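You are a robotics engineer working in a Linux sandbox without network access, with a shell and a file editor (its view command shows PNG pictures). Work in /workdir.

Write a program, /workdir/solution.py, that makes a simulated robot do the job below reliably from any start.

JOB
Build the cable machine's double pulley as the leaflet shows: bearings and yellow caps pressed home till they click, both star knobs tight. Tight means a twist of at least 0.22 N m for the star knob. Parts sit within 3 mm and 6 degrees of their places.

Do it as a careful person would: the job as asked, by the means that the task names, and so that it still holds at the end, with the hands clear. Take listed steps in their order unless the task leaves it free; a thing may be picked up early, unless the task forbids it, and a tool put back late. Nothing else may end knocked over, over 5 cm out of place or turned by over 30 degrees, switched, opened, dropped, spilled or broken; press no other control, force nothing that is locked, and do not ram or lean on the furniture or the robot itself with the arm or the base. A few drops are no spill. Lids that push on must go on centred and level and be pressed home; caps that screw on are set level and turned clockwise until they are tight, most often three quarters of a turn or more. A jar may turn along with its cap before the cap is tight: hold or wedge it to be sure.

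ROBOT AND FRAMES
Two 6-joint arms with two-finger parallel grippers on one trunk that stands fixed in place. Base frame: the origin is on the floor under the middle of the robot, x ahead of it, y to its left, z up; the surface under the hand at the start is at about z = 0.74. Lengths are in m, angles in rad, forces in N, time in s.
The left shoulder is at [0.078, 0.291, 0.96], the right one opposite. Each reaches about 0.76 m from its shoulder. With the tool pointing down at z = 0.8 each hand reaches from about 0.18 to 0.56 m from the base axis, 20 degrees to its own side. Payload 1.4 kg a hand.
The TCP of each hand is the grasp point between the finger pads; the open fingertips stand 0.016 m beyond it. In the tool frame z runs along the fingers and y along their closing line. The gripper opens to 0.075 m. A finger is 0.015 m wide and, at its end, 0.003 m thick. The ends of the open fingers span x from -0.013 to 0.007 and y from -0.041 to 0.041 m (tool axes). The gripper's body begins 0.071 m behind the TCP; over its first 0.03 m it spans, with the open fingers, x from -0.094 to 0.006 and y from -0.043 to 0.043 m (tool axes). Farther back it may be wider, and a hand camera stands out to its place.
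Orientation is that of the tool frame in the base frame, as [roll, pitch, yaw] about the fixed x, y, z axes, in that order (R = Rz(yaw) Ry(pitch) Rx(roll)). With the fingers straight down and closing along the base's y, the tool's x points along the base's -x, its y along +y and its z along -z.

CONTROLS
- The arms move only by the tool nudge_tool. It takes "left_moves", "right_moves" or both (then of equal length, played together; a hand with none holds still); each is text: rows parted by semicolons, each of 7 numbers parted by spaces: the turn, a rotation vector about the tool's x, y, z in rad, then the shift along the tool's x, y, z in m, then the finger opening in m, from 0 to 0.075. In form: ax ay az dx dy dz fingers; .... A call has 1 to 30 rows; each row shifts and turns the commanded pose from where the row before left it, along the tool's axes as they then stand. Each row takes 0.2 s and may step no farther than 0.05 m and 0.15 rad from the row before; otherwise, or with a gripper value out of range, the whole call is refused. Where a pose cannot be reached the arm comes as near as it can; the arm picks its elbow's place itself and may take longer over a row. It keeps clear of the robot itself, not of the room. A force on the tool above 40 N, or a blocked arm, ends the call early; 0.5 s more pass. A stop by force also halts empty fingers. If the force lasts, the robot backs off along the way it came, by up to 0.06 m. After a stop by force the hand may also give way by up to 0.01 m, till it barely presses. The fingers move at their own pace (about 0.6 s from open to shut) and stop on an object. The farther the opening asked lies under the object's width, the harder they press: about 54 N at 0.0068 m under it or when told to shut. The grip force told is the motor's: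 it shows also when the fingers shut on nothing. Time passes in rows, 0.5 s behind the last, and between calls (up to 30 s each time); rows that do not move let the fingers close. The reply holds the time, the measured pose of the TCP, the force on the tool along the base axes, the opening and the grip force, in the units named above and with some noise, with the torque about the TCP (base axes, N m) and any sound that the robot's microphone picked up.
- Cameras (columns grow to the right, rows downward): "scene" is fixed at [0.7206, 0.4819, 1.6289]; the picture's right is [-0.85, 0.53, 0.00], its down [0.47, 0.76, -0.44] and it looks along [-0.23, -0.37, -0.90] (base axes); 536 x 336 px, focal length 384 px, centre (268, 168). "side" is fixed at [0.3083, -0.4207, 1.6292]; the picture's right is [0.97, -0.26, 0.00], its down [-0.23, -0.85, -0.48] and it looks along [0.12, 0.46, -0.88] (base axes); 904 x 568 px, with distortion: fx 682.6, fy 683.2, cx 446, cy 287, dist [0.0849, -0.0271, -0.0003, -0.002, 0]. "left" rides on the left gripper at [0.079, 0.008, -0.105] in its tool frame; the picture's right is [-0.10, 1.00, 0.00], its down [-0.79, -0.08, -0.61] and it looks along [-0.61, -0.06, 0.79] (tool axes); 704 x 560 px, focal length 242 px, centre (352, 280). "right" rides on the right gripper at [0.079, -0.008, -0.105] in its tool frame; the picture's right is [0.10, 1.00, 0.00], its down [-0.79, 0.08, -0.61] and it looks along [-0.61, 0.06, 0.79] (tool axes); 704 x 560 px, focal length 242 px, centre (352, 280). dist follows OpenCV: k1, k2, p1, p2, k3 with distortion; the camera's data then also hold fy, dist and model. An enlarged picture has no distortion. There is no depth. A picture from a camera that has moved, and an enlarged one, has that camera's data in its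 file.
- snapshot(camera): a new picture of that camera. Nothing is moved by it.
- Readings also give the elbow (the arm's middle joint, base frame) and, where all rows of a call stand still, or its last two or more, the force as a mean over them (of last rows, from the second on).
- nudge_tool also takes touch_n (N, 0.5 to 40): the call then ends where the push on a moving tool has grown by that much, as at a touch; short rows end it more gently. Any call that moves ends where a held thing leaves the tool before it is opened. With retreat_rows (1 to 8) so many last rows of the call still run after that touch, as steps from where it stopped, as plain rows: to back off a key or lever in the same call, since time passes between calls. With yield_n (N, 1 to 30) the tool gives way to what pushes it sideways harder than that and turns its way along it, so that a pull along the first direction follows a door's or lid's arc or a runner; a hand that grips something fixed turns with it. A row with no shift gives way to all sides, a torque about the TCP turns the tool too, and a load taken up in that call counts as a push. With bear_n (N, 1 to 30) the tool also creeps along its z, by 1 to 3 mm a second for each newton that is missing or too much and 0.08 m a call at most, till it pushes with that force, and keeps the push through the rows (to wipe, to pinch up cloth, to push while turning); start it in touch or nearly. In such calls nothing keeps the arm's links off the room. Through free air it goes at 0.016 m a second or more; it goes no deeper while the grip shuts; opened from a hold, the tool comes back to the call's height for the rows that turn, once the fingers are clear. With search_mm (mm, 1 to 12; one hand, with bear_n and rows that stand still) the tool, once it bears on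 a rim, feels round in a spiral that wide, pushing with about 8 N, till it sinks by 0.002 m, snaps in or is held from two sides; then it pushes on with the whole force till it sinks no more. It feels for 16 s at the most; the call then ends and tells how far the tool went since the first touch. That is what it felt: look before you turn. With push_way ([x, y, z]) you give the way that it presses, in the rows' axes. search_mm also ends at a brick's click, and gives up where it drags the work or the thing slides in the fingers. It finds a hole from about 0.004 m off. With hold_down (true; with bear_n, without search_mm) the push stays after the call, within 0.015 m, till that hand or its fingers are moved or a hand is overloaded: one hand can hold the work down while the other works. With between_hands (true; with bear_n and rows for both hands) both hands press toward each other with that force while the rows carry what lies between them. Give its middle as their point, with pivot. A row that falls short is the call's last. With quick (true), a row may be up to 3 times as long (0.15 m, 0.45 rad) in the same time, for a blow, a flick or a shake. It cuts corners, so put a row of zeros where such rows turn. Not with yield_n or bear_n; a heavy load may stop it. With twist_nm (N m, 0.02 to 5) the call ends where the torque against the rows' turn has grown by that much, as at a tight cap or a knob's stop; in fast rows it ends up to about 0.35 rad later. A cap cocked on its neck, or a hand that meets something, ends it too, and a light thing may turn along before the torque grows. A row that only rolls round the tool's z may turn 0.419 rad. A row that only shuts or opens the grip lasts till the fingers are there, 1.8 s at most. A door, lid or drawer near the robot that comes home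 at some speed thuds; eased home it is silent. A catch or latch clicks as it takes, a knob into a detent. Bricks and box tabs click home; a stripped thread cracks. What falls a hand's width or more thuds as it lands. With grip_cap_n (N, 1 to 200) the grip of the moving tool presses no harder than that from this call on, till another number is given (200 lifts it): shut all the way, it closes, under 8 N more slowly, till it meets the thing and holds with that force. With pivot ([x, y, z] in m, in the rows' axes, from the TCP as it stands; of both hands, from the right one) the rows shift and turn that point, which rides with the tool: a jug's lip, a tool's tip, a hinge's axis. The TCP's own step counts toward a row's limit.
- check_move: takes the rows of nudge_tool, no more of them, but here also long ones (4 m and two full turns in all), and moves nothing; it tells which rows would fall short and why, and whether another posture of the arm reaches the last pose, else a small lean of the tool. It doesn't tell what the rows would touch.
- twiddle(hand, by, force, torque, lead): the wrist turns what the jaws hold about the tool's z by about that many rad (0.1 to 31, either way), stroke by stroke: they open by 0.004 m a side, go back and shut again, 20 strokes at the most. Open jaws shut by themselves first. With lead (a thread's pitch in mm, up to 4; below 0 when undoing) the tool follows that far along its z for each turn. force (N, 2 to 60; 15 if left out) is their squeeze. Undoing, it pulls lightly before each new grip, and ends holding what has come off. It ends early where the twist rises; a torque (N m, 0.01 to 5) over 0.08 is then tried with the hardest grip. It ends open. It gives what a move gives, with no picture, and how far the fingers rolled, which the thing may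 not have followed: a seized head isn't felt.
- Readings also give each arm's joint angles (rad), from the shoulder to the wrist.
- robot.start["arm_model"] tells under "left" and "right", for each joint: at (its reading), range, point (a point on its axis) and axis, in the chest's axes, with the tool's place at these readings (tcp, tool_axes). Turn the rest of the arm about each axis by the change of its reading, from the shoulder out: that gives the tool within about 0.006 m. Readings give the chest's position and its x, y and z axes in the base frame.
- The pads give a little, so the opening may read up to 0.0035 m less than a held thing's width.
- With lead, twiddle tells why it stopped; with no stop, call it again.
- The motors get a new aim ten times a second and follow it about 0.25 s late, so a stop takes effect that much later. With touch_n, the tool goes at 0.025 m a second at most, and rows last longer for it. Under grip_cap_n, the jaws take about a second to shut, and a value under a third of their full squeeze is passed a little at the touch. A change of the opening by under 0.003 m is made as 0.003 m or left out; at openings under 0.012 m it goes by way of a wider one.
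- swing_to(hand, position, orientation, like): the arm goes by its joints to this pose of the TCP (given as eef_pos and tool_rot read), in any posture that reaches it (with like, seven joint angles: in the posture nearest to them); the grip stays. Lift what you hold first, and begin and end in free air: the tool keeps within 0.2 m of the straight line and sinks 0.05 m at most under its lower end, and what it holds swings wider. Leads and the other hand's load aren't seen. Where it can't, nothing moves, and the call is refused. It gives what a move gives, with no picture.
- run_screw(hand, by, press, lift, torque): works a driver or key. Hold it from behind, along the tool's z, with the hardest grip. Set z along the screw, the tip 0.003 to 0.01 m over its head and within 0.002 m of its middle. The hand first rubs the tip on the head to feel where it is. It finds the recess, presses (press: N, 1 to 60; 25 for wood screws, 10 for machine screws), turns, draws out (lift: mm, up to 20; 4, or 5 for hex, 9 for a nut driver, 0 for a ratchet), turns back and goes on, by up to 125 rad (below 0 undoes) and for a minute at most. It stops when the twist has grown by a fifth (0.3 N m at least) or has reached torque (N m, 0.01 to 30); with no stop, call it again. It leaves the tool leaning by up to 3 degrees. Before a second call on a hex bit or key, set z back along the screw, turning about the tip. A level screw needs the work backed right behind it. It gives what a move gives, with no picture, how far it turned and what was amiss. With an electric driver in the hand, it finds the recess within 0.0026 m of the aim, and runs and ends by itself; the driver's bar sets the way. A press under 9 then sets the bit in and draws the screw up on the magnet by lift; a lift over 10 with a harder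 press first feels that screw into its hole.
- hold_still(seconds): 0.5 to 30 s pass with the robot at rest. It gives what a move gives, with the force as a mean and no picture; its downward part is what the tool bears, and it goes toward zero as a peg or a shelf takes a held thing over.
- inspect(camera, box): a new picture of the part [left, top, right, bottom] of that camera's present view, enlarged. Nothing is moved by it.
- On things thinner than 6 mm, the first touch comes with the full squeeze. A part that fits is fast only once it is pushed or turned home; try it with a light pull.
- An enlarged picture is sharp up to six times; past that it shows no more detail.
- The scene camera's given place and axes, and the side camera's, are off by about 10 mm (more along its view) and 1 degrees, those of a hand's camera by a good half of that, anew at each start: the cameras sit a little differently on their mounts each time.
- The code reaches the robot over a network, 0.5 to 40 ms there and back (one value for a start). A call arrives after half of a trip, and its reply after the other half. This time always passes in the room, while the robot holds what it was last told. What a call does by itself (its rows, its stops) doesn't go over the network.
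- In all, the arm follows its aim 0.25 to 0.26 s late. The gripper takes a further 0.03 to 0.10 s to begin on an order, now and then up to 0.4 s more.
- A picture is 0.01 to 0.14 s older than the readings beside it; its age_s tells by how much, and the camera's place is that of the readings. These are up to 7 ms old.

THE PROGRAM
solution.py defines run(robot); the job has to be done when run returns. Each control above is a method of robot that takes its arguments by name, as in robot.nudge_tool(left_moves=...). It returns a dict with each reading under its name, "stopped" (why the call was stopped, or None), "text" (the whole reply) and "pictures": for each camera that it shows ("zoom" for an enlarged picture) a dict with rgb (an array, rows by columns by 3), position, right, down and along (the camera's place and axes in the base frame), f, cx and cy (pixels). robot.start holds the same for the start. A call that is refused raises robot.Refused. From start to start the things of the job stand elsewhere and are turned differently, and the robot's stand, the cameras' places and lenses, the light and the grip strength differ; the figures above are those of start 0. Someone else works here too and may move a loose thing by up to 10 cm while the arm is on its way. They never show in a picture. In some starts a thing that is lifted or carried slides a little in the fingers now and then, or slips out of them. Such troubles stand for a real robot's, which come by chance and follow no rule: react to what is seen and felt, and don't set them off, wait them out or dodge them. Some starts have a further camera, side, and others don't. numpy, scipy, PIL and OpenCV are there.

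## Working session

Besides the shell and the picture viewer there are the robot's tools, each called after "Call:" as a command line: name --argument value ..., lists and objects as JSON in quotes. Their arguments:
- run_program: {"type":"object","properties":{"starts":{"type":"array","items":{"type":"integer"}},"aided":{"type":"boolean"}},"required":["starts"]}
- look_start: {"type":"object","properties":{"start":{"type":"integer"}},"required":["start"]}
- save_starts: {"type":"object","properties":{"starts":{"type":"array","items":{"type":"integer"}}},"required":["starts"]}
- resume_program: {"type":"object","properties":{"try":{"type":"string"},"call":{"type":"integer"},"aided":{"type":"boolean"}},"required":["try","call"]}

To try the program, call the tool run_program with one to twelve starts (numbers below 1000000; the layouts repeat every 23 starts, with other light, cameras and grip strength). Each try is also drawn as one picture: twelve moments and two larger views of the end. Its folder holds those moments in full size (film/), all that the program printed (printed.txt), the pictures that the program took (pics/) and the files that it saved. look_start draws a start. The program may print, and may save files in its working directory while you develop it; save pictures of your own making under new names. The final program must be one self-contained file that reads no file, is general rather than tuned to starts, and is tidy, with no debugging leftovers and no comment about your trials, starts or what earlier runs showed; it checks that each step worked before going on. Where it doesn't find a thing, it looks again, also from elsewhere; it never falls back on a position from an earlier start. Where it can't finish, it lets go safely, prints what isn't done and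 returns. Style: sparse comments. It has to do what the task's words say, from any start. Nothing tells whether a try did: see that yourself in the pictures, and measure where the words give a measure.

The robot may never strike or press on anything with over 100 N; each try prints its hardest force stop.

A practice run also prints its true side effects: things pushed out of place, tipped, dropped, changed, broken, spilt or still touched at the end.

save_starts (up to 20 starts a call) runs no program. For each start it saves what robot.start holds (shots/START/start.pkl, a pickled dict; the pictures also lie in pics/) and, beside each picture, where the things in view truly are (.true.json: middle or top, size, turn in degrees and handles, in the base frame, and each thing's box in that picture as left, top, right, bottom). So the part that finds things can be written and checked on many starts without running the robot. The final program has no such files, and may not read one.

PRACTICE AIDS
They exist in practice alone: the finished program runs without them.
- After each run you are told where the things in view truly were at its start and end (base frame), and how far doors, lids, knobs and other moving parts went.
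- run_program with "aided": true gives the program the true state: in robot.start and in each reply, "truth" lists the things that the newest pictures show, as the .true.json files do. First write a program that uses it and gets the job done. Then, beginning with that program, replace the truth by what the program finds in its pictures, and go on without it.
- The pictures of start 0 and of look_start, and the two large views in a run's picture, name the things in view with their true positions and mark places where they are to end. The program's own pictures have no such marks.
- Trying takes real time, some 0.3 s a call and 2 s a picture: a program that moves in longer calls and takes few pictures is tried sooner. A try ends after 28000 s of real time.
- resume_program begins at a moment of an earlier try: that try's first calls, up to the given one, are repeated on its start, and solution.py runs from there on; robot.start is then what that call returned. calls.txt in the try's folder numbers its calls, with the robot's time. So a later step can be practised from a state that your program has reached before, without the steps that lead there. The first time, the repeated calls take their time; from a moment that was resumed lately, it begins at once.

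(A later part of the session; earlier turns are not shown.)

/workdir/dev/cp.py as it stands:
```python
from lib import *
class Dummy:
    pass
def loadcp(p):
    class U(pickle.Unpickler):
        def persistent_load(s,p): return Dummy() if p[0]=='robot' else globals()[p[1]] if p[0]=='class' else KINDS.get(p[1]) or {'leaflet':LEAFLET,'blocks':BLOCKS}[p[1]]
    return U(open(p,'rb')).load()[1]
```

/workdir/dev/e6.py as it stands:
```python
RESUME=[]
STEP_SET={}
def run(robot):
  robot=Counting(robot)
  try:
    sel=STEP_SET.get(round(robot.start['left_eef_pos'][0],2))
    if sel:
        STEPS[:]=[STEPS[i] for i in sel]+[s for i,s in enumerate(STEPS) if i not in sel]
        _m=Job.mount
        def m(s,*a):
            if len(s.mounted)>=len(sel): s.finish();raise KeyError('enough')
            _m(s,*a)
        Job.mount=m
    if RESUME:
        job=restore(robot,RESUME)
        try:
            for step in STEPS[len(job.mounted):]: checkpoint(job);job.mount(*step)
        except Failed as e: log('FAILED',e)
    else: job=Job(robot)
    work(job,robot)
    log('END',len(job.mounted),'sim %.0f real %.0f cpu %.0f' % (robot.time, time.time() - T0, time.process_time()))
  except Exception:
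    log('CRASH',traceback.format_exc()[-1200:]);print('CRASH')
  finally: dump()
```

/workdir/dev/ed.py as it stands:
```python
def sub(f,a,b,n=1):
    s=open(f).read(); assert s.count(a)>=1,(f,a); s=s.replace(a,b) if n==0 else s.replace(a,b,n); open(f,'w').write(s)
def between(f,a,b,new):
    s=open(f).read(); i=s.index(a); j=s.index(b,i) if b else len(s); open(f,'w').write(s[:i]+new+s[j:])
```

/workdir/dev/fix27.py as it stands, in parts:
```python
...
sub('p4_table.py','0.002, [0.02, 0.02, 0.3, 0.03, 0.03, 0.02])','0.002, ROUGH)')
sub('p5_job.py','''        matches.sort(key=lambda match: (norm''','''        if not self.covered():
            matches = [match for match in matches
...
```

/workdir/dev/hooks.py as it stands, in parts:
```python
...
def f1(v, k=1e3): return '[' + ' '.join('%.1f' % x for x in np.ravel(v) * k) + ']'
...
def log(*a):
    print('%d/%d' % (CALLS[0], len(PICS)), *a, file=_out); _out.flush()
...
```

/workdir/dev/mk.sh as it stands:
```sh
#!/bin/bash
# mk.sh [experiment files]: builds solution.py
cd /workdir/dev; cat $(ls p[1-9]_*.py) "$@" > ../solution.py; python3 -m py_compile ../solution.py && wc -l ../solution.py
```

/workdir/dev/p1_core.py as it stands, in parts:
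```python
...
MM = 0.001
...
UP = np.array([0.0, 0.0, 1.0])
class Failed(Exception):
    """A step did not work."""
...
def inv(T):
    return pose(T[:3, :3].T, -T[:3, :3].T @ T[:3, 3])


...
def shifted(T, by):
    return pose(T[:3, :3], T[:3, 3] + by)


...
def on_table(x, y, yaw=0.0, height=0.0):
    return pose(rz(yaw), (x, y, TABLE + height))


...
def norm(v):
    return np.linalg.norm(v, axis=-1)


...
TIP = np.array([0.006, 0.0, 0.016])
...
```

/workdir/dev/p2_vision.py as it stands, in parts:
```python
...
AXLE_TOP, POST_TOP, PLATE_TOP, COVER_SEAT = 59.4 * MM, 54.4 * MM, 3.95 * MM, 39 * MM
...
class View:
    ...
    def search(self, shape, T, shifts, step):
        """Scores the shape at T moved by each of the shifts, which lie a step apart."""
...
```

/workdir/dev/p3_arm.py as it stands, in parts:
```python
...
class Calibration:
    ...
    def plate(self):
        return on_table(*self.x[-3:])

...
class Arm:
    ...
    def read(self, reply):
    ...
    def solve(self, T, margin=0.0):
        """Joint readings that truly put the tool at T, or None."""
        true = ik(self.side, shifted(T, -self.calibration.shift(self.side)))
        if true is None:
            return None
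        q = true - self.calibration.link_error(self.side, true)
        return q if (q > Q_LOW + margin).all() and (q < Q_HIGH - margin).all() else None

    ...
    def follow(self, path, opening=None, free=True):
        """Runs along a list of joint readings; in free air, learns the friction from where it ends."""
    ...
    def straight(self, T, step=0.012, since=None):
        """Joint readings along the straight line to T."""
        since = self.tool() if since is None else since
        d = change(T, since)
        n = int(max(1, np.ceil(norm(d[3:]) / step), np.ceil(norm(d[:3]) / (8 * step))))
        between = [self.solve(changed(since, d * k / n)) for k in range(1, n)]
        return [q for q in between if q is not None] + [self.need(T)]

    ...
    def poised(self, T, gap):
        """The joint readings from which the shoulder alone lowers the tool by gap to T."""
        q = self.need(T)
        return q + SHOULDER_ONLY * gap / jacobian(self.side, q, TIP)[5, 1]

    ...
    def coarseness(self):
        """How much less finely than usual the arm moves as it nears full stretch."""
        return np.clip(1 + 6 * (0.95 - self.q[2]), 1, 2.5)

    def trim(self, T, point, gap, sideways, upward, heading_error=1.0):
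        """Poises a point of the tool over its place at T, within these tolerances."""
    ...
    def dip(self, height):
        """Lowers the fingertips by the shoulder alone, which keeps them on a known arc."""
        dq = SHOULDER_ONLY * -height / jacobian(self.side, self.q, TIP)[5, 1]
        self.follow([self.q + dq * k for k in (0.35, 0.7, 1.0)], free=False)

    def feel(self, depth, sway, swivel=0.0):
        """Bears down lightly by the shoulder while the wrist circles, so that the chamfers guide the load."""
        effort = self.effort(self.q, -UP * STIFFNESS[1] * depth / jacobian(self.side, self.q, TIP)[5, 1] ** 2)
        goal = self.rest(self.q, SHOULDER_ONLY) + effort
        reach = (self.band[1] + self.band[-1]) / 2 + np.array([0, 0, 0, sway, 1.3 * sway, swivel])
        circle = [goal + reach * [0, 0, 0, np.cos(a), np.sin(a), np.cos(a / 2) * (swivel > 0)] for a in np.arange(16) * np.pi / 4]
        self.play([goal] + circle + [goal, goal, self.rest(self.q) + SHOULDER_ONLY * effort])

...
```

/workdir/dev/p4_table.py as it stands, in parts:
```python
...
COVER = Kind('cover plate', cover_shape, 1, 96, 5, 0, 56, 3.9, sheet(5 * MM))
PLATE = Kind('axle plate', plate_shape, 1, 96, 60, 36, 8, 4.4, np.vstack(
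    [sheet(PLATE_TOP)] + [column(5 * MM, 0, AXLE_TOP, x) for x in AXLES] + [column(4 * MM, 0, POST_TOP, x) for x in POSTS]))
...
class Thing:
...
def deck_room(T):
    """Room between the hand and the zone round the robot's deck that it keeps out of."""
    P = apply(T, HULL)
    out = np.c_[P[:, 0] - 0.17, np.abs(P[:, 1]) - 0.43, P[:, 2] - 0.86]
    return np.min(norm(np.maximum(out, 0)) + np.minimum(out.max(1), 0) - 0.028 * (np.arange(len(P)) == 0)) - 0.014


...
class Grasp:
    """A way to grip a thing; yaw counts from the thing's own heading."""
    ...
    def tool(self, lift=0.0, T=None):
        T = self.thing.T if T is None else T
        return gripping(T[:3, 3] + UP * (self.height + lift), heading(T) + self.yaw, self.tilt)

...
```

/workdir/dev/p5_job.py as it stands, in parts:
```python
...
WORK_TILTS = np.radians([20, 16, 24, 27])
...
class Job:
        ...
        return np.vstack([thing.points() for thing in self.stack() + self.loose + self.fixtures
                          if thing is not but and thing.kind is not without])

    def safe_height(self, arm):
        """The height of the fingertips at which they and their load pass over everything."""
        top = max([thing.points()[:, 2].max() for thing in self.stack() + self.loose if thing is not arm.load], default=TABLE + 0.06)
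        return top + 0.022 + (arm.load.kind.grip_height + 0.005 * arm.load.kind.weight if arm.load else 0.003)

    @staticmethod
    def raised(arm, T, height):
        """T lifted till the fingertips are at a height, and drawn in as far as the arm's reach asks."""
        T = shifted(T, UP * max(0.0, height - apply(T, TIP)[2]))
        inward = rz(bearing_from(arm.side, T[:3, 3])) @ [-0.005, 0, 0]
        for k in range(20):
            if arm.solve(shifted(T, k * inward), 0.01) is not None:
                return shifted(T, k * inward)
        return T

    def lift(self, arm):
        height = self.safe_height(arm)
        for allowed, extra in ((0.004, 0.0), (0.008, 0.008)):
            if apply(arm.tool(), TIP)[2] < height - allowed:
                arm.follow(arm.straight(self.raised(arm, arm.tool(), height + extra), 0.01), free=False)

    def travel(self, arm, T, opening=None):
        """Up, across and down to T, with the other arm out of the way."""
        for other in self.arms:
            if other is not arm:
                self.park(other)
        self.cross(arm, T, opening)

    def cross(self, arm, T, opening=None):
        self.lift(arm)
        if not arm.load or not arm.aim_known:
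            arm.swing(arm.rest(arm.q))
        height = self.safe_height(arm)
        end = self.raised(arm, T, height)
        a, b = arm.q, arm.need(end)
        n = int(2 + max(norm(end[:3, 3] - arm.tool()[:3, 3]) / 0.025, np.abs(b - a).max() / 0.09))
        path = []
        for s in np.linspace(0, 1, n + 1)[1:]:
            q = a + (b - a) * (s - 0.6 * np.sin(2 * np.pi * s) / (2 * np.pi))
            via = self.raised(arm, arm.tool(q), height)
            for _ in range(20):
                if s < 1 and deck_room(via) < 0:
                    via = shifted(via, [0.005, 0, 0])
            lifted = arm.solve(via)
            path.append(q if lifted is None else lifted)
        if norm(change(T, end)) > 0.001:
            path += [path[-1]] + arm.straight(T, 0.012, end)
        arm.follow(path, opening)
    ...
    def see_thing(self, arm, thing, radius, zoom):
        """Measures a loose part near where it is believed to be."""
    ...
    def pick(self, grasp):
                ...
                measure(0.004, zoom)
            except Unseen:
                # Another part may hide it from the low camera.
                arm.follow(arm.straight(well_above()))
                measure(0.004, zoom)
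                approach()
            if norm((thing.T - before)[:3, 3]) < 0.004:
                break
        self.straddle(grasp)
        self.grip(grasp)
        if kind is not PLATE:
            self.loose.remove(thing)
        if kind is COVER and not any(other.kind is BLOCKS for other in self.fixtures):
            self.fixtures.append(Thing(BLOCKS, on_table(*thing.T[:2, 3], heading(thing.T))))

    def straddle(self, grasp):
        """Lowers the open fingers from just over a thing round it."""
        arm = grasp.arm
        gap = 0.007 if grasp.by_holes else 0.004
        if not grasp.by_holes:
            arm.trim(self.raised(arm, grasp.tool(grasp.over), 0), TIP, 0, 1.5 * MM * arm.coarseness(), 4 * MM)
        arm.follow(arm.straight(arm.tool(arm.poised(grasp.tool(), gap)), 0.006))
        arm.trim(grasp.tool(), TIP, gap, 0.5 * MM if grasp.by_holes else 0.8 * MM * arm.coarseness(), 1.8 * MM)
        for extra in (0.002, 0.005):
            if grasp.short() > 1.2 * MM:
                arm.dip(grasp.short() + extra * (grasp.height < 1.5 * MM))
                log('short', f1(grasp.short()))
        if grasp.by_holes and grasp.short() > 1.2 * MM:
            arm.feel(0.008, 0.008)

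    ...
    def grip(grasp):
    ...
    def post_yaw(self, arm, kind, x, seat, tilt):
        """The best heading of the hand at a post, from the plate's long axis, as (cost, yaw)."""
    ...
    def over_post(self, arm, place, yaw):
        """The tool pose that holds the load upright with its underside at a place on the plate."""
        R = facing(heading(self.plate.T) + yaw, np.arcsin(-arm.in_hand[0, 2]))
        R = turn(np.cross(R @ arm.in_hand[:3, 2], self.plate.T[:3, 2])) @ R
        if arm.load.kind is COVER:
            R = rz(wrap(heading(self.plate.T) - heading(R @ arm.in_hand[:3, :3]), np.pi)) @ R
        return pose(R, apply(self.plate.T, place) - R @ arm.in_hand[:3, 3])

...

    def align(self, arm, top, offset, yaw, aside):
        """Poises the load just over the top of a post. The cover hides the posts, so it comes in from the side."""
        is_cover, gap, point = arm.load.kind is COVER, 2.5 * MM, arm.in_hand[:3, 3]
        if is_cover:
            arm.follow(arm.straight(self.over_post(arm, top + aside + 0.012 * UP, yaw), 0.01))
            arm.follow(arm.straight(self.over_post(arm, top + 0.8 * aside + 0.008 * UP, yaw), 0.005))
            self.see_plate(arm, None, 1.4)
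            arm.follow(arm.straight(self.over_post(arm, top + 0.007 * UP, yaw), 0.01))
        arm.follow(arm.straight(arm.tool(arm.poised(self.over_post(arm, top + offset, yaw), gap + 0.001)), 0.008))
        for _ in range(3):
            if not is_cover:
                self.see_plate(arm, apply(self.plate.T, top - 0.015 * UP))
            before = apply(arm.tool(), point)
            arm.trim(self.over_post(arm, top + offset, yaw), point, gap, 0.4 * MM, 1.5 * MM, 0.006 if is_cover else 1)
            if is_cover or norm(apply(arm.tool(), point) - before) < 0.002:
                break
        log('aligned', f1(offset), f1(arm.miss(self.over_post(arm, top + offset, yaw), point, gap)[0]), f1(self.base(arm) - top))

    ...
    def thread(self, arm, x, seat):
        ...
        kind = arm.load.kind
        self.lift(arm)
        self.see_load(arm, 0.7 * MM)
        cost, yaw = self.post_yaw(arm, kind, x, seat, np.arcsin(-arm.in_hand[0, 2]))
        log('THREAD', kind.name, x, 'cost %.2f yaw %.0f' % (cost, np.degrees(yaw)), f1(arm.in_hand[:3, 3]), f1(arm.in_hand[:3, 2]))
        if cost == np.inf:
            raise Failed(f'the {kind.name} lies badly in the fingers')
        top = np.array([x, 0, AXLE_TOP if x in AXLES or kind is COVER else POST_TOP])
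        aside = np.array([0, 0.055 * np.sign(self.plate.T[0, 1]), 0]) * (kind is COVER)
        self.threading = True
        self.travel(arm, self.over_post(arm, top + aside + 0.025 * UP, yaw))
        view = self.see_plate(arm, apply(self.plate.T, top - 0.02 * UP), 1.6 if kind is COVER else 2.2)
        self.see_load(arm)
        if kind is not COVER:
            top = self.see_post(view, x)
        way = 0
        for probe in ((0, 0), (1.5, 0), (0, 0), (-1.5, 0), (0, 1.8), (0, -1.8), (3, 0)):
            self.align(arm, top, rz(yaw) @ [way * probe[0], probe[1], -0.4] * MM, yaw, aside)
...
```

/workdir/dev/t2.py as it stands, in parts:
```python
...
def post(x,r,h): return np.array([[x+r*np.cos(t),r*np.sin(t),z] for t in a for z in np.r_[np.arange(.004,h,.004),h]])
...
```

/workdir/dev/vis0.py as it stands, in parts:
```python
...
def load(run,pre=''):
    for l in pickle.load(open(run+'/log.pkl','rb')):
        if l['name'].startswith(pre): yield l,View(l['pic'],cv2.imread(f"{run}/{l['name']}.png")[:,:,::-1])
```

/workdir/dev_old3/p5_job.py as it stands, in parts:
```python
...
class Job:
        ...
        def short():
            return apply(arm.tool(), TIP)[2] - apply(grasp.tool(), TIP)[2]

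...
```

```bash
cd /workdir/dev; cat > st11.py <<'E'
import glob,re,pickle,numpy as np
n=0;full=0
for f in sorted(glob.glob('/workdir/runs/01[69]_*/out.txt')+glob.glob('/workdir/runs/0[2-9]*/out.txt')):
    lines=open(f).read().split('\n');kind=None;end=[l for l in lines if ' END ' in l];out=[];picks=0;L=None
    for i,l in enumerate(lines):
        m=re.search(r'PICK (.*) (left|right)',l)
        if m: kind=m[1];picks+=1
        if 'FAILED' in l and ('left the' in l):
            L=L or pickle.load(open(f.replace('out.txt','log.pkl'),'rb'));c=int(l.split('/')[0]);e=[e for e in L['LOG'] if e['call']<=c][-1]
            st=re.findall(r"'(\w+)'",l);st=[s for s in st if s not in('follow','_logged','play','mount')]
            out.append('%s@%s z%.0f'%(kind.split()[0],st[-1],(e['tool'][2,3]-.758)*1e3))
    n+=picks
    if out: print(f.split('/')[3],end[0].split()[2] if end else '-',out)
print(n)
E
python3 st11.py
```

```text
019_start0 16 ['bearing@lift z52']
019_start11 12 ['bearing@lift z44']
019_start5 13 ['cover@thread z77']
019_start6 11 ['cover@lift z70']
019_start9 11 ['cover@lift z124']
020_start0 17 ['axle@lift z143', 'axle@lift z130']
020_start11 17 ['bearing@lift z52', 'cover@lift z119']
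020_start25 17 ['star@twist z46']
020_start27 13 ['cover@cross z117']
020_start6 17 ['sheave@lift z88', 'sheave@lift z59']
020_start9 17 ['sleeve@sink z36']
022_start14 11 ['bearing@lift z77']
022_start20 17 ['cover@cross z22']
023_start35 17 ['sheave@cross z82', 'bearing@lift z65', 'cover@align z89', 'cover@lift z55']
023_start42 17 ['sheave@lift z55']
025_start40 7 ['sheave@lift z47']
027_start40 17 ['cover@lift z97']
027_start53 17 ['cover@lift z62']
027_start57 17 ['cover@align z71']
027_start66 17 ['sheave@lift z67', 'cover@put_down z6']
1240
```

```bash
cd /workdir/dev; cat > fix28.py <<'E'
from ed import *
f='p5_job.py'
sub(f,'''        self.straddle(grasp)
        self.grip(grasp)
        if kind is not PLATE:''','''        if grasp.by_holes:
            self.grip_by_holes(grasp)
        else:
            self.straddle(grasp)
            self.grip(grasp)
        if kind is not PLATE:''')
between(f,"    def straddle(self, grasp):","    @staticmethod\n    def grip(grasp):",'''    @staticmethod
    def descend(grasp):
        for extra in (0.002, 0.005):
            if grasp.short() > 1.2 * MM:
                grasp.arm.dip(grasp.short() + extra * (grasp.height < 1.5 * MM))
                log('short', f1(grasp.short()))

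    def straddle(self, grasp):
        """Lowers the open fingers from just over a thing round it."""
        arm = grasp.arm
        arm.trim(self.raised(arm, grasp.tool(grasp.over), 0), TIP, 0, 1.5 * MM * arm.coarseness(), 4 * MM)
        arm.follow(arm.straight(arm.tool(arm.poised(grasp.tool(), 0.004)), 0.006))
        arm.trim(grasp.tool(), TIP, 0.004, 0.8 * MM * arm.coarseness(), 1.8 * MM)
        self.descend(grasp)

    def grip_by_holes(self, grasp):
        """Grips the cover by its axle holes, which leave the fingertips little room."""
        arm = grasp.arm
        for _ in range(4):
            arm.follow(arm.straight(arm.tool(arm.poised(grasp.tool(), 0.01)), 0.006), free=False)
            for _ in range(3):
                with suppress(Unseen):
                    self.see_thing(arm, grasp.thing, 0.006, 1.4)
                before = arm.q
                arm.trim(grasp.tool(), TIP, 0.008, 0.5 * MM * arm.coarseness() ** 0.5, 1.8 * MM)
                if abs(arm.q[0] - before[0]) < 0.002 and norm((arm.tool() - arm.tool(before))[:3, 3]) < 0.004:
                    break
            self.descend(grasp)
            if grasp.short() > 1.2 * MM:
                arm.feel(0.008, 0.014)
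            with suppress(Failed):
                return self.grip(grasp)
        raise Failed('the fingertips do not find the holes of the cover')

''')
sub(f,'''        aside = np.array([0, 0.055 * np.sign(self.plate.T[0, 1]), 0]) * (kind is COVER)
''','''        aside = self.way_in(arm, top, yaw) if kind is COVER else 0
''')
sub(f,'''    def align(self, arm, top, offset, yaw, aside):
        """Poises the load just over the top of a post. The cover hides the posts, so it comes in from the side."""
''','''    def way_in(self, arm, top, yaw):
        """The cover hides the posts, so it comes in from beside them: from the side where the arm has more room."""
        def room(aside):
            T = self.over_post(arm, top + aside + 0.025 * UP, yaw)
            q = arm.solve(T, 0.02)
            return -1 if q is None else min(deck_room(shifted(T, -0.02 * UP)), 0.04 * (q[2] - 0.5))

        return max(np.array([[0, 0.055, 0], [0, -0.055, 0]]), key=room)

    def align(self, arm, top, offset, yaw, aside):
        """Poises the load just over the top of a post."""
''')
E
python3 fix28.py; ./mk.sh hooks.py e6.py
cat > t28.py <<'E'
from cp import *
for r in sorted(glob.glob('/workdir/runs/027*')):
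    job=[j for j in map(loadcp,sorted(glob.glob(r+'/cp*.pkl'))) if len(j.mounted)==11][0];out=[]
    for arm in job.arms:
        cost,yaw=job.post_yaw(arm,COVER,0,.039,WORK_TILTS[0])
        if cost==np.inf: continue
        c=Thing(COVER,on_table(0,0));arm.load=c;arm.in_hand=inv(Grasp(arm,c,0,WORK_TILTS[0]).tool())@c.T;top=np.array([0,0,AXLE_TOP])
        a=job.way_in(arm,top,yaw);T=job.over_post(arm,top+a+.025*UP,yaw)
        out.append('%s %s q %s deck %.0f'%(arm.side,'out' if (job.plate.T[:3,:3]@a)[0]>0 else 'in',arm.solve(T).round(2),1e3*deck_room(shifted(T,-.02*UP))))
    print(r[-2:],job.plate.T[:2,3].round(2),out)
E
python3 t28.py
```

```text
2122 ../solution.py
40 [0.38 0.  ] ['left in q [ 0.72  0.47  1.77  0.81  1.18 -1.37] deck 99', 'right in q [ 0.88  0.55  1.67  0.57  1.52 -0.16] deck 70']
42 [ 0.31 -0.07] ['left out q [ 0.9   0.84  1.15  0.89  1.33 -0.89] deck 129', 'right out q [ 0.57  0.38  1.93  0.57  1.33 -0.73] deck 125']
53 [0.31 0.  ] ['left out q [ 0.76  0.6   1.57  0.78  1.2  -1.09] deck 124', 'right out q [ 0.75  0.5   1.74  0.59  1.39 -0.46] deck 118']
57 [ 0.29 -0.01] ['left out q [ 0.81  0.56  1.64  0.72  1.23 -0.95] deck 104', 'right out q [ 0.76  0.44  1.84  0.57  1.37 -0.52] deck 102']
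58 [0.29 0.01] ['left out q [ 0.82  0.46  1.81  0.53  1.32 -0.77] deck 111', 'right out q [ 0.79  0.51  1.73  0.64  1.29 -0.7 ] deck 111']
60 [0.28 0.01] ['left out q [ 0.77  0.6   1.59  0.84  1.25 -1.06] deck 102', 'right out q [ 0.74  0.51  1.74  0.68  1.37 -0.47] deck 99']
66 [0.31 0.01] ['left out q [ 0.76  0.61  1.56  0.78  1.27 -1.01] deck 130', 'right out q [ 0.72  0.53  1.7   0.62  1.31 -0.51] deck 130']
67 [ 0.42 -0.02] ['left in q [ 0.72  0.68  1.45  0.99  1.25 -1.39] deck 127', 'right in q [ 0.8   0.5   1.73  0.49  1.46 -0.22] deck 101']
```

Call:
run_program --starts '[228,221,212,215,217,223,225,229,207,216,211,213]'

```text
start 228: the program ran to its end; ended at 2573 s after 1546 calls; force stops 0; side effects: none; picture: runs/028_start228/film.png
truly, at the start (base frame, m): axle plate middle [0.494, 0.069, 0.77], turned -88.0 degrees; axle spacer middle [0.392, 0.219, 0.744], turned -82.0 degrees; axle spacer middle [0.681, 0.266, 0.744], turned -145.0 degrees; cable sheave middle [0.476, 0.34, 0.749], turned -88.0 degrees; axle spacer middle [0.709, 0.405, 0.744], turned 172.0 degrees; axle spacer middle [0.411, 0.317, 0.744], turned 68.0 degrees; cable sheave middle [0.469, 0.245, 0.749], turned 67.0 degrees; guard sleeve middle [0.679, 0.025, 0.757], turned -32.0 degrees; guard sleeve middle [0.363, -0.005, 0.757], turned 18.0 degrees; guard sleeve middle [0.427, -0.195, 0.757], turned 61.0 degrees; cover plate middle [0.602, 0.083, 0.756], turned -91.0 degrees; ball bearing middle [0.597, -0.045, 0.744], turned -1.0 degrees; star knob middle [0.282, -0.032, 0.752], turned 69.0 degrees; ball bearing middle [0.363, 0.062, 0.744], turned 36.0 degrees; star knob middle [0.491, -0.234, 0.752], turned 179.0 degrees; post cap middle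 [0.56, -0.167, 0.747], turned 160.0 degrees
truly, at the end (base frame, m): axle plate middle [0.43, 0.002, 0.77], turned -109.0 degrees; axle spacer middle [0.443, 0.041, 0.749], turned -177.0 degrees; axle spacer middle [0.443, 0.041, 0.775], turned 108.0 degrees; cable sheave middle [0.443, 0.041, 0.762], turned 162.0 degrees; axle spacer middle [0.416, -0.036, 0.775], turned 72.0 degrees; axle spacer middle [0.416, -0.037, 0.749], turned -41.0 degrees; cable sheave middle [0.416, -0.036, 0.762], turned -26.0 degrees; guard sleeve middle [0.403, -0.074, 0.762], turned -105.0 degrees; guard sleeve middle [0.457, 0.079, 0.762], turned 44.0 degrees; guard sleeve middle [0.43, 0.003, 0.762], turned 116.0 degrees; cover plate middle [0.429, 0.002, 0.782], turned 71.0 degrees; ball bearing middle [0.416, -0.036, 0.766], turned 40.0 degrees; star knob middle [0.416, -0.036, 0.796], turned 47.0 degrees; ball bearing middle [0.443, 0.041, 0.766], turned 61.0 degrees; star knob middle [0.443, 0.041, 0.796], turned 171.0 degrees; post cap middle [0.43, 0.002, 0.792], turned -144.0 degrees
The double pulley is built.

start 221: the program ran to its end; ended at 2529 s after 1508 calls; force stops 1, the hardest at 40 N; side effects: none; picture: runs/028_start221/film.png
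truly, at the start (base frame, m): axle plate middle [0.337, 0.059, 0.77], turned -43.0 degrees; axle spacer middle [0.466, 0.031, 0.744], turned 71.0 degrees; axle spacer middle [0.599, 0.365, 0.744], turned 62.0 degrees; cable sheave middle [0.394, 0.242, 0.749], turned -153.0 degrees; axle spacer middle [0.498, 0.3, 0.744], turned -5.0 degrees; axle spacer middle [0.572, 0.034, 0.744], turned 91.0 degrees; cable sheave middle [0.44, 0.357, 0.749], turned 98.0 degrees; guard sleeve middle [0.51, -0.304, 0.757], turned 13.0 degrees; guard sleeve middle [0.512, 0.155, 0.757], turned -109.0 degrees; guard sleeve middle [0.306, -0.299, 0.757], turned -10.0 degrees; cover plate middle [0.653, -0.001, 0.756], turned -90.0 degrees; ball bearing middle [0.573, 0.187, 0.744], turned 30.0 degrees; star knob middle [0.342, -0.09, 0.752], turned 54.0 degrees; ball bearing middle [0.642, 0.191, 0.744], turned -90.0 degrees; star knob middle [0.496, -0.081, 0.752], turned 10.0 degrees; post cap middle [0.579, -0.138, 0.747], turned -103.0 degrees
truly, at the end (base frame, m): axle plate middle [0.284, 0.007, 0.77], turned -106.0 degrees; axle spacer middle [0.296, 0.047, 0.749], turned 99.0 degrees; axle spacer middle [0.295, 0.047, 0.775], turned -60.0 degrees; cable sheave middle [0.272, -0.031, 0.762], turned 116.0 degrees; axle spacer middle [0.272, -0.032, 0.749], turned -113.0 degrees; axle spacer middle [0.272, -0.032, 0.775], turned 15.0 degrees; cable sheave middle [0.295, 0.047, 0.762], turned -23.0 degrees; guard sleeve middle [0.307, 0.085, 0.762], turned 87.0 degrees; guard sleeve middle [0.284, 0.007, 0.762], turned 158.0 degrees; guard sleeve middle [0.26, -0.07, 0.762], turned 19.0 degrees; cover plate middle [0.285, 0.007, 0.782], turned -106.0 degrees; ball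 bearing middle [0.295, 0.047, 0.766], turned -62.0 degrees; star knob middle [0.272, -0.032, 0.796], turned 71.0 degrees; ball bearing middle [0.272, -0.031, 0.766], turned 179.0 degrees; star knob middle [0.295, 0.047, 0.796], turned 33.0 degrees; post cap middle [0.284, 0.007, 0.792], turned -45.0 degrees
The double pulley is built.

start 212: the program ran to its end; ended at 773 s after 601 calls; force stops 0; side effects: none; picture: runs/028_start212/film.png
truly, at the start (base frame, m): axle plate middle [0.337, 0.344, 0.77], turned -134.0 degrees; axle spacer middle [0.536, 0.272, 0.744], turned 87.0 degrees; axle spacer middle [0.242, 0.698, 0.744], turned 122.0 degrees; cable sheave middle [0.204, 0.56, 0.749], turned 171.0 degrees; axle spacer middle [0.42, 0.728, 0.744], turned 137.0 degrees; axle spacer middle [0.128, 0.68, 0.744], turned 179.0 degrees; cable sheave middle [0.426, 0.587, 0.749], turned -44.0 degrees; guard sleeve middle [0.459, 0.063, 0.757], turned 177.0 degrees; guard sleeve middle [0.623, 0.313, 0.757], turned 155.0 degrees; guard sleeve middle [0.654, 0.291, 0.757], turned 110.0 degrees; cover plate middle [0.514, 0.459, 0.756], turned -42.0 degrees; ball bearing middle [0.481, 0.292, 0.744], turned -171.0 degrees; star knob middle [0.343, 0.117, 0.752], turned -109.0 degrees; ball bearing middle [0.217, 0.335, 0.744], turned 96.0 degrees; star knob middle [0.5, 0.364, 0.752], turned -29.0 degrees; post cap middle [0.584, 0.157, 0.747], turned -90.0 degrees
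truly, at the end (base frame, m): axle plate middle [0.407, 0.372, 0.77], turned -91.0 degrees; axle spacer middle [0.407, 0.331, 0.749], turned 176.0 degrees; axle spacer middle [0.242, 0.698, 0.744], turned 122.0 degrees; cable sheave middle [0.407, 0.413, 0.762], turned -129.0 degrees; axle spacer middle [0.42, 0.728, 0.744], turned 137.0 degrees; axle spacer middle [0.408, 0.414, 0.749], turned -174.0 degrees; cable sheave middle [0.407, 0.331, 0.762], turned 1.0 degrees; guard sleeve middle [0.459, 0.063, 0.757], turned 177.0 degrees; guard sleeve middle [0.623, 0.313, 0.757], turned 155.0 degrees; guard sleeve middle [0.654, 0.291, 0.757], turned 110.0 degrees; cover plate middle [0.514, 0.459, 0.756], turned -42.0 degrees; ball bearing middle [0.407, 0.331, 0.766], turned -82.0 degrees; star knob middle [0.343, 0.117, 0.752], turned -109.0 degrees; ball bearing middle [0.217, 0.335, 0.744], turned 96.0 degrees; star knob middle [0.5, 0.364, 0.752], turned -29.0 degrees; post cap middle [0.584, 0.157, 0.747], turned -90.0 degrees
Not mounted: 1 x bearing, 2 x spacer, 3 x sleeve, 1 x cover plate, 2 x star knob, 3 x cap

start 215: the program ran to its end; ended at 2308 s after 1389 calls; force stops 0; side effects: none; picture: runs/028_start215/film.png
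truly, at the start (base frame, m): axle plate middle [0.419, 0.024, 0.77], turned -8.0 degrees; axle spacer middle [0.67, 0.101, 0.744], turned 64.0 degrees; axle spacer middle [0.447, -0.133, 0.744], turned 18.0 degrees; cable sheave middle [0.596, 0.258, 0.749], turned -137.0 degrees; axle spacer middle [0.256, 0.233, 0.744], turned 96.0 degrees; axle spacer middle [0.467, 0.099, 0.744], turned -174.0 degrees; cable sheave middle [0.485, 0.191, 0.749], turned -77.0 degrees; guard sleeve middle [0.622, -0.26, 0.757], turned 143.0 degrees; guard sleeve middle [0.526, -0.409, 0.757], turned -18.0 degrees; guard sleeve middle [0.61, 0.156, 0.757], turned -56.0 degrees; cover plate middle [0.623, -0.03, 0.756], turned -90.0 degrees; ball bearing middle [0.558, -0.051, 0.744], turned -13.0 degrees; star knob middle [0.452, -0.214, 0.752], turned 158.0 degrees; ball bearing middle [0.533, 0.411, 0.744], turned -122.0 degrees; star knob middle [0.393, -0.291, 0.752], turned 38.0 degrees; post cap middle [0.538, -0.213, 0.747], turned 165.0 degrees
truly, at the end (base frame, m): axle plate middle [0.417, 0.022, 0.77], turned -10.0 degrees; axle spacer middle [0.458, 0.015, 0.775], turned 81.0 degrees; axle spacer middle [0.457, 0.016, 0.749], turned -24.0 degrees; cable sheave middle [0.457, 0.015, 0.762], turned -146.0 degrees; axle spacer middle [0.377, 0.029, 0.775], turned -3.0 degrees; axle spacer middle [0.377, 0.029, 0.749], turned -154.0 degrees; cable sheave middle [0.376, 0.029, 0.762], turned -73.0 degrees; guard sleeve middle [0.497, 0.009, 0.762], turned 132.0 degrees; guard sleeve middle [0.337, 0.036, 0.762], turned -13.0 degrees; guard sleeve middle [0.417, 0.022, 0.762], turned -52.0 degrees; cover plate middle [0.417, 0.022, 0.782], turned -9.0 degrees;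 ball bearing middle [0.457, 0.015, 0.766], turned -37.0 degrees; star knob middle [0.376, 0.029, 0.796], turned 133.0 degrees; ball bearing middle [0.376, 0.029, 0.766], turned -148.0 degrees; star knob middle [0.457, 0.015, 0.796], turned -12.0 degrees; post cap middle [0.337, 0.036, 0.792], turned 141.0 degrees
The double pulley is built.

start 217: the program ran to its end; ended at 2335 s after 1365 calls; force stops 0; side effects: none; picture: runs/028_start217/film.png
truly, at the start (base frame, m): axle plate middle [0.539, 0.242, 0.77], turned -98.0 degrees; axle spacer middle [0.579, 0.387, 0.744], turned -141.0 degrees; axle spacer middle [0.446, 0.391, 0.744], turned 169.0 degrees; cable sheave middle [0.48, 0.519, 0.749], turned -33.0 degrees; axle spacer middle [0.401, 0.37, 0.744], turned 139.0 degrees; axle spacer middle [0.701, 0.373, 0.744], turned -47.0 degrees; cable sheave middle [0.611, 0.552, 0.749], turned 72.0 degrees; guard sleeve middle [0.671, -0.185, 0.757], turned 26.0 degrees; guard sleeve middle [0.64, -0.039, 0.757], turned 28.0 degrees; guard sleeve middle [0.466, -0.222, 0.757], turned 143.0 degrees; cover plate middle [0.665, 0.217, 0.756], turned -85.0 degrees; ball bearing middle [0.524, 0.017, 0.744], turned 86.0 degrees; star knob middle [0.463, -0.111, 0.752], turned 165.0 degrees; ball bearing middle [0.355, 0.205, 0.744], turned 144.0 degrees; star knob middle [0.623, 0.025, 0.752], turned 175.0 degrees; post cap middle [0.429, 0.025, 0.747], turned 114.0 degrees
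truly, at the end (base frame, m): axle plate middle [0.315, 0.005, 0.77], turned -104.0 degrees; axle spacer middle [0.305, -0.035, 0.775], turned 99.0 degrees; axle spacer middle [0.305, -0.035, 0.749], turned 49.0 degrees; cable sheave middle [0.305, -0.035, 0.762], turned -176.0 degrees; axle spacer middle [0.326, 0.044, 0.749], turned 21.0 degrees; axle spacer middle [0.325, 0.045, 0.775], turned -151.0 degrees; cable sheave middle [0.325, 0.045, 0.762], turned -62.0 degrees; guard sleeve middle [0.334, 0.083, 0.762], turned 102.0 degrees; guard sleeve middle [0.315, 0.005, 0.762], turned 89.0 degrees; guard sleeve middle [0.295, -0.074, 0.762], turned -156.0 degrees; cover plate middle [0.316, 0.006, 0.782], turned 76.0 degrees; ball bearing middle [0.305, -0.035, 0.766], turned 6.0 degrees; star knob middle [0.305, -0.035, 0.796], turned -127.0 degrees; ball bearing middle [0.325, 0.045, 0.766], turned 53.0 degrees; star knob middle [0.325, 0.045, 0.796], turned 63.0 degrees; post cap middle [0.295, -0.074, 0.792], turned 54.0 degrees
The double pulley is built.

start 223: the program ran to its end; ended at 2392 s after 1447 calls; force stops 0; side effects: none; picture: runs/028_start223/film.png
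truly, at the start (base frame, m): axle plate middle [0.479, -0.1, 0.77], turned -87.0 degrees; axle spacer middle [0.639, 0.138, 0.744], turned 73.0 degrees; axle spacer middle [0.43, 0.102, 0.744], turned -12.0 degrees; cable sheave middle [0.387, 0.256, 0.749], turned 129.0 degrees; axle spacer middle [0.498, 0.069, 0.744], turned 146.0 degrees; axle spacer middle [0.666, -0.112, 0.744], turned -124.0 degrees; cable sheave middle [0.55, 0.138, 0.749], turned 14.0 degrees; guard sleeve middle [0.686, 0.097, 0.757], turned 101.0 degrees; guard sleeve middle [0.358, 0.019, 0.757], turned 65.0 degrees; guard sleeve middle [0.548, -0.245, 0.757], turned 129.0 degrees; cover plate middle [0.601, -0.008, 0.756], turned -91.0 degrees; ball bearing middle [0.643, 0.357, 0.744], turned 10.0 degrees; star knob middle [0.509, -0.484, 0.752], turned 46.0 degrees; ball bearing middle [0.363, 0.076, 0.744], turned -61.0 degrees; star knob middle [0.285, -0.091, 0.752], turned 65.0 degrees; post cap middle [0.654, -0.26, 0.747], turned 128.0 degrees
truly, at the end (base frame, m): axle plate middle [0.287, 0.043, 0.77], turned -90.0 degrees; axle spacer middle [0.288, 0.083, 0.775], turned -3.0 degrees; axle spacer middle [0.287, 0.083, 0.749], turned 33.0 degrees; cable sheave middle [0.287, 0.002, 0.762], turned 38.0 degrees; axle spacer middle [0.287, 0.002, 0.749], turned 85.0 degrees; axle spacer middle [0.287, 0.002, 0.775], turned -35.0 degrees; cable sheave middle [0.287, 0.084, 0.762], turned -62.0 degrees; guard sleeve middle [0.287, -0.038, 0.762], turned 26.0 degrees; guard sleeve middle [0.287, 0.124, 0.762], turned 110.0 degrees; guard sleeve middle [0.288, 0.043, 0.762], turned -141.0 degrees; cover plate middle [0.288, 0.043, 0.782], turned -90.0 degrees; ball bearing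 middle [0.287, 0.002, 0.766], turned -78.0 degrees; star knob middle [0.287, 0.084, 0.796], turned 162.0 degrees; ball bearing middle [0.287, 0.084, 0.766], turned -116.0 degrees; star knob middle [0.287, 0.002, 0.796], turned 28.0 degrees; post cap middle [0.287, -0.038, 0.792], turned -144.0 degrees
The double pulley is built.

start 225: the program ran to its end; ended at 2194 s after 1256 calls; force stops 0; side effects: none; picture: runs/028_start225/film.png
truly, at the start (base frame, m): axle plate middle [0.532, 0.171, 0.77], turned 178.0 degrees; axle spacer middle [0.687, 0.262, 0.744], turned 4.0 degrees; axle spacer middle [0.617, 0.374, 0.744], turned -26.0 degrees; cable sheave middle [0.552, 0.273, 0.749], turned -173.0 degrees; axle spacer middle [0.511, 0.366, 0.744], turned 174.0 degrees; axle spacer middle [0.672, 0.345, 0.744], turned 179.0 degrees; cable sheave middle [0.339, 0.314, 0.749], turned 161.0 degrees; guard sleeve middle [0.556, 0.083, 0.757], turned -178.0 degrees; guard sleeve middle [0.428, -0.23, 0.757], turned -7.0 degrees; guard sleeve middle [0.424, -0.153, 0.757], turned -96.0 degrees; cover plate middle [0.673, 0.02, 0.756], turned -90.0 degrees; ball bearing middle [0.529, -0.198, 0.744], turned 69.0 degrees; star knob middle [0.504, -0.269, 0.752], turned 128.0 degrees; ball bearing middle [0.489, 0.055, 0.744], turned -106.0 degrees; star knob middle [0.591, 0.023, 0.752], turned -62.0 degrees; post cap middle [0.603, -0.067, 0.747], turned -38.0 degrees
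truly, at the end (base frame, m): axle plate middle [0.313, 0.006, 0.77], turned 75.0 degrees; axle spacer middle [0.323, 0.045, 0.775], turned -99.0 degrees; axle spacer middle [0.302, -0.033, 0.749], turned -113.0 degrees; cable sheave middle [0.323, 0.046, 0.762], turned 81.0 degrees; axle spacer middle [0.301, -0.033, 0.775], turned 75.0 degrees; cable sheave middle [0.301, -0.033, 0.762], turned 56.0 degrees; guard sleeve middle [0.292, -0.071, 0.762], turned 107.0 degrees; guard sleeve middle [0.334, 0.084, 0.762], turned 53.0 degrees; guard sleeve middle [0.313, 0.006, 0.762], turned -36.0 degrees; cover plate middle [0.313, 0.006, 0.782], turned -105.0 degrees; ball bearing middle [0.323, 0.046, 0.766], turned 129.0 degrees; star knob middle [0.323, 0.046, 0.796], turned -129.0 degrees; ball bearing middle [0.301, -0.033, 0.766], turned -62.0 degrees; star knob middle [0.302, -0.033, 0.796], turned 177.0 degrees; post cap middle [0.291, -0.072, 0.792], turned 21.0 degrees; post cap middle [0.313, 0.006, 0.792], turned 175.0 degrees
The double pulley is built.

start 229: the program ran to its end; ended at 2203 s after 1308 calls; force stops 0; side effects: none; picture: runs/028_start229/film.png
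truly, at the start (base frame, m): axle plate middle [0.53, 0.05, 0.77], turned -90.0 degrees; axle spacer middle [0.574, 0.213, 0.744], turned -107.0 degrees; axle spacer middle [0.382, 0.389, 0.744], turned 118.0 degrees; cable sheave middle [0.252, 0.295, 0.749], turned 167.0 degrees; axle spacer middle [0.4, 0.151, 0.744], turned 35.0 degrees; axle spacer middle [0.662, 0.232, 0.744], turned -117.0 degrees; cable sheave middle [0.532, 0.313, 0.749], turned 67.0 degrees; guard sleeve middle [0.522, -0.09, 0.757], turned -118.0 degrees; guard sleeve middle [0.615, -0.246, 0.757], turned 106.0 degrees; guard sleeve middle [0.601, 0.108, 0.757], turned 132.0 degrees; cover plate middle [0.669, 0.088, 0.756], turned -89.0 degrees; ball bearing middle [0.588, -0.107, 0.744], turned -142.0 degrees; star knob middle [0.59, -0.355, 0.752], turned -119.0 degrees; ball bearing middle [0.516, 0.519, 0.744], turned -126.0 degrees; star knob middle [0.642, -0.193, 0.752], turned -127.0 degrees; post cap middle [0.475, 0.165, 0.747], turned 117.0 degrees
truly, at the end (base frame, m): axle plate middle [0.315, 0.003, 0.77], turned -106.0 degrees; axle spacer middle [0.326, 0.042, 0.775], turned 147.0 degrees; axle spacer middle [0.326, 0.041, 0.749], turned -4.0 degrees; cable sheave middle [0.303, -0.037, 0.762], turned -29.0 degrees; axle spacer middle [0.303, -0.037, 0.749], turned -59.0 degrees; axle spacer middle [0.303, -0.037, 0.775], turned 139.0 degrees; cable sheave middle [0.326, 0.042, 0.762], turned -40.0 degrees; guard sleeve middle [0.337, 0.081, 0.762], turned -73.0 degrees; guard sleeve middle [0.315, 0.003, 0.762], turned 179.0 degrees; guard sleeve middle [0.292, -0.075, 0.762], turned 41.0 degrees; cover plate middle [0.314, 0.003, 0.782], turned 74.0 degrees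; ball bearing middle [0.326, 0.042, 0.766], turned -82.0 degrees; star knob middle [0.326, 0.042, 0.796], turned -60.0 degrees; ball bearing middle [0.303, -0.037, 0.766], turned 99.0 degrees; star knob middle [0.303, -0.037, 0.796], turned -76.0 degrees; post cap middle [0.315, 0.003, 0.792], turned 29.0 degrees
The double pulley is built.

start 207: the program ran to its end; ended at 2199 s after 1331 calls; force stops 0; side effects: none; picture: runs/028_start207/film.png
truly, at the start (base frame, m): axle plate middle [0.417, 0.072, 0.77], turned 5.0 degrees; axle spacer middle [0.66, 0.389, 0.744], turned 80.0 degrees; axle spacer middle [0.537, 0.415, 0.744], turned -82.0 degrees; cable sheave middle [0.378, 0.289, 0.749], turned 163.0 degrees; axle spacer middle [0.385, 0.161, 0.744], turned 104.0 degrees; axle spacer middle [0.57, 0.069, 0.744], turned 14.0 degrees; cable sheave middle [0.51, 0.176, 0.749], turned 15.0 degrees; guard sleeve middle [0.303, -0.021, 0.757], turned 18.0 degrees; guard sleeve middle [0.469, -0.016, 0.757], turned -133.0 degrees; guard sleeve middle [0.537, -0.251, 0.757], turned -175.0 degrees; cover plate middle [0.655, 0.116, 0.756], turned -94.0 degrees; ball bearing middle [0.623, 0.253, 0.744], turned -138.0 degrees; star knob middle [0.571, -0.136, 0.752], turned 52.0 degrees; ball bearing middle [0.565, 0.328, 0.744], turned 137.0 degrees; star knob middle [0.406, -0.257, 0.752], turned 115.0 degrees; post cap middle [0.614, -0.258, 0.747], turned -130.0 degrees
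truly, at the end (base frame, m): axle plate middle [0.368, 0.007, 0.77], turned -90.0 degrees; axle spacer middle [0.369, -0.034, 0.775], turned -11.0 degrees; axle spacer middle [0.368, 0.048, 0.749], turned 171.0 degrees; cable sheave middle [0.369, -0.034, 0.762], turned 88.0 degrees; axle spacer middle [0.369, -0.034, 0.749], turned 44.0 degrees; axle spacer middle [0.368, 0.048, 0.775], turned -43.0 degrees; cable sheave middle [0.368, 0.048, 0.762], turned -60.0 degrees; guard sleeve middle [0.369, -0.074, 0.762], turned -11.0 degrees; guard sleeve middle [0.367, 0.088, 0.762], turned -72.0 degrees; guard sleeve middle [0.369, 0.007, 0.762], turned -83.0 degrees; cover plate middle [0.369, 0.008, 0.782], turned -89.0 degrees; ball bearing middle [0.369, -0.034, 0.766], turned 133.0 degrees; star knob middle [0.368, 0.048, 0.796], turned 112.0 degrees; ball bearing middle [0.368, 0.048, 0.766], turned 48.0 degrees; star knob middle [0.369, -0.034, 0.796], turned 140.0 degrees; post cap middle [0.369, -0.074, 0.792], turned -40.0 degrees
The double pulley is built.

start 216: the program ran to its end; ended at 2207 s after 1280 calls; force stops 0; side effects: none; picture: runs/028_start216/film.png
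truly, at the start (base frame, m): axle plate middle [0.343, 0.125, 0.77], turned 110.0 degrees; axle spacer middle [0.462, 0.281, 0.744], turned 46.0 degrees; axle spacer middle [0.363, 0.475, 0.744], turned 114.0 degrees; cable sheave middle [0.494, 0.553, 0.749], turned -16.0 degrees; axle spacer middle [0.397, 0.346, 0.744], turned -28.0 degrees; axle spacer middle [0.436, 0.157, 0.744], turned -127.0 degrees; cable sheave middle [0.538, 0.412, 0.749], turned -77.0 degrees; guard sleeve middle [0.657, -0.253, 0.757], turned -72.0 degrees; guard sleeve middle [0.517, 0.127, 0.757], turned 77.0 degrees; guard sleeve middle [0.485, -0.085, 0.757], turned -150.0 degrees; cover plate middle [0.633, 0.24, 0.756], turned -88.0 degrees; ball bearing middle [0.633, 0.407, 0.744], turned -13.0 degrees; star knob middle [0.616, -0.108, 0.752], turned -35.0 degrees; ball bearing middle [0.529, 0.171, 0.744], turned 86.0 degrees; star knob middle [0.454, 0.037, 0.752], turned -49.0 degrees; post cap middle [0.636, 0.084, 0.747], turned 58.0 degrees
truly, at the end (base frame, m): axle plate middle [0.316, 0.005, 0.77], turned 90.0 degrees; axle spacer middle [0.316, -0.037, 0.749], turned -46.0 degrees; axle spacer middle [0.316, 0.045, 0.749], turned -7.0 degrees; cable sheave middle [0.316, 0.046, 0.762], turned -137.0 degrees; axle spacer middle [0.315, -0.037, 0.775], turned -134.0 degrees; axle spacer middle [0.317, 0.046, 0.775], turned 162.0 degrees; cable sheave middle [0.315, -0.036, 0.762], turned 177.0 degrees; guard sleeve middle [0.316, -0.077, 0.762], turned 15.0 degrees; guard sleeve middle [0.316, 0.005, 0.762], turned 2.0 degrees; guard sleeve middle [0.316, 0.085, 0.762], turned -90.0 degrees; cover plate middle [0.316, 0.005, 0.782], turned 90.0 degrees; ball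 bearing middle [0.315, -0.036, 0.766], turned -117.0 degrees; star knob middle [0.316, -0.036, 0.796], turned 41.0 degrees; ball bearing middle [0.316, 0.046, 0.766], turned -52.0 degrees; star knob middle [0.316, 0.046, 0.796], turned -30.0 degrees; post cap middle [0.315, -0.076, 0.792], turned -16.0 degrees
The double pulley is built.

start 211: the program ran to its end; ended at 2352 s after 1387 calls; force stops 0; side effects: none; picture: runs/028_start211/film.png
truly, at the start (base frame, m): axle plate middle [0.512, 0.108, 0.77], turned -86.0 degrees; axle spacer middle [0.677, 0.178, 0.744], turned -179.0 degrees; axle spacer middle [0.599, 0.189, 0.744], turned 139.0 degrees; cable sheave middle [0.354, 0.441, 0.749], turned 157.0 degrees; axle spacer middle [0.419, 0.322, 0.744], turned 64.0 degrees; axle spacer middle [0.368, 0.206, 0.744], turned -145.0 degrees; cable sheave middle [0.613, 0.269, 0.749], turned -61.0 degrees; guard sleeve middle [0.469, 0.248, 0.757], turned 134.0 degrees; guard sleeve middle [0.555, -0.249, 0.757], turned -76.0 degrees; guard sleeve middle [0.721, -0.076, 0.757], turned 124.0 degrees; cover plate middle [0.598, 0.059, 0.756], turned -88.0 degrees; ball bearing middle [0.577, 0.378, 0.744], turned -101.0 degrees; star knob middle [0.605, -0.085, 0.752], turned -26.0 degrees; ball bearing middle [0.65, 0.42, 0.744], turned -49.0 degrees; star knob middle [0.416, 0.129, 0.752], turned 144.0 degrees; post cap middle [0.474, -0.239, 0.747], turned 153.0 degrees
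truly, at the end (base frame, m): axle plate middle [0.284, 0.001, 0.77], turned -103.0 degrees; axle spacer middle [0.274, -0.038, 0.775], turned 78.0 degrees; axle spacer middle [0.274, -0.039, 0.749], turned 58.0 degrees; cable sheave middle [0.274, -0.038, 0.762], turned 23.0 degrees; axle spacer middle [0.294, 0.041, 0.775], turned -86.0 degrees; axle spacer middle [0.293, 0.04, 0.749], turned 124.0 degrees; cable sheave middle [0.293, 0.041, 0.762], turned -165.0 degrees; guard sleeve middle [0.284, 0.002, 0.762], turned 31.0 degrees; guard sleeve middle [0.303, 0.08, 0.762], turned 0.0 degrees; cover plate middle [0.284, 0.0, 0.782], turned -103.0 degrees; ball bearing middle [0.293, 0.041, 0.766], turned 140.0 degrees; star knob middle [0.274, -0.039, 0.796], turned 14.0 degrees; ball bearing middle [0.274, -0.038, 0.766], turned -170.0 degrees; star knob middle [0.293, 0.041, 0.796], turned 157.0 degrees; post cap middle [0.284, 0.001, 0.792], turned -135.0 degrees; post cap middle [0.265, -0.078, 0.792], turned 24.0 degrees
The double pulley is built.

start 213: the program ran to its end; ended at 2208 s after 1314 calls; force stops 0; side effects: none; picture: runs/028_start213/film.png
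truly, at the start (base frame, m): axle plate middle [0.442, 0.066, 0.77], turned 165.0 degrees; axle spacer middle [0.542, 0.253, 0.744], turned -9.0 degrees; axle spacer middle [0.453, 0.234, 0.744], turned -53.0 degrees; cable sheave middle [0.635, 0.346, 0.749], turned 7.0 degrees; axle spacer middle [0.601, 0.1, 0.744], turned 30.0 degrees; axle spacer middle [0.424, 0.297, 0.744], turned 73.0 degrees; cable sheave middle [0.539, 0.434, 0.749], turned -153.0 degrees; guard sleeve middle [0.52, -0.242, 0.757], turned 171.0 degrees; guard sleeve middle [0.42, -0.303, 0.757], turned 168.0 degrees; guard sleeve middle [0.673, -0.189, 0.757], turned -46.0 degrees; cover plate middle [0.663, 0.175, 0.756], turned -91.0 degrees; ball bearing middle [0.38, 0.323, 0.744], turned -93.0 degrees; star knob middle [0.289, -0.012, 0.752], turned -175.0 degrees; ball bearing middle [0.573, 0.162, 0.744], turned 150.0 degrees; star knob middle [0.664, -0.072, 0.752], turned 10.0 degrees; post cap middle [0.381, -0.078, 0.747], turned 99.0 degrees
truly, at the end (base frame, m): axle plate middle [0.334, 0.058, 0.77], turned 119.0 degrees; axle spacer middle [0.314, 0.094, 0.749], turned -71.0 degrees; axle spacer middle [0.314, 0.094, 0.775], turned -113.0 degrees; cable sheave middle [0.354, 0.022, 0.762], turned -37.0 degrees; axle spacer middle [0.354, 0.022, 0.775], turned -14.0 degrees; axle spacer middle [0.355, 0.022, 0.749], turned 12.0 degrees; cable sheave middle [0.314, 0.094, 0.762], turned 132.0 degrees; guard sleeve middle [0.334, 0.058, 0.762], turned -69.0 degrees; guard sleeve middle [0.294, 0.129, 0.762], turned -71.0 degrees; guard sleeve middle [0.374, -0.012, 0.762], turned 74.0 degrees; cover plate middle [0.333, 0.058, 0.782], turned 119.0 degrees; ball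 bearing middle [0.354, 0.022, 0.766], turned -167.0 degrees; star knob middle [0.314, 0.094, 0.796], turned -119.0 degrees; ball bearing middle [0.314, 0.094, 0.766], turned 104.0 degrees; star knob middle [0.354, 0.023, 0.796], turned 75.0 degrees; post cap middle [0.294, 0.129, 0.792], turned 81.0 degrees
The double pulley is built.
```

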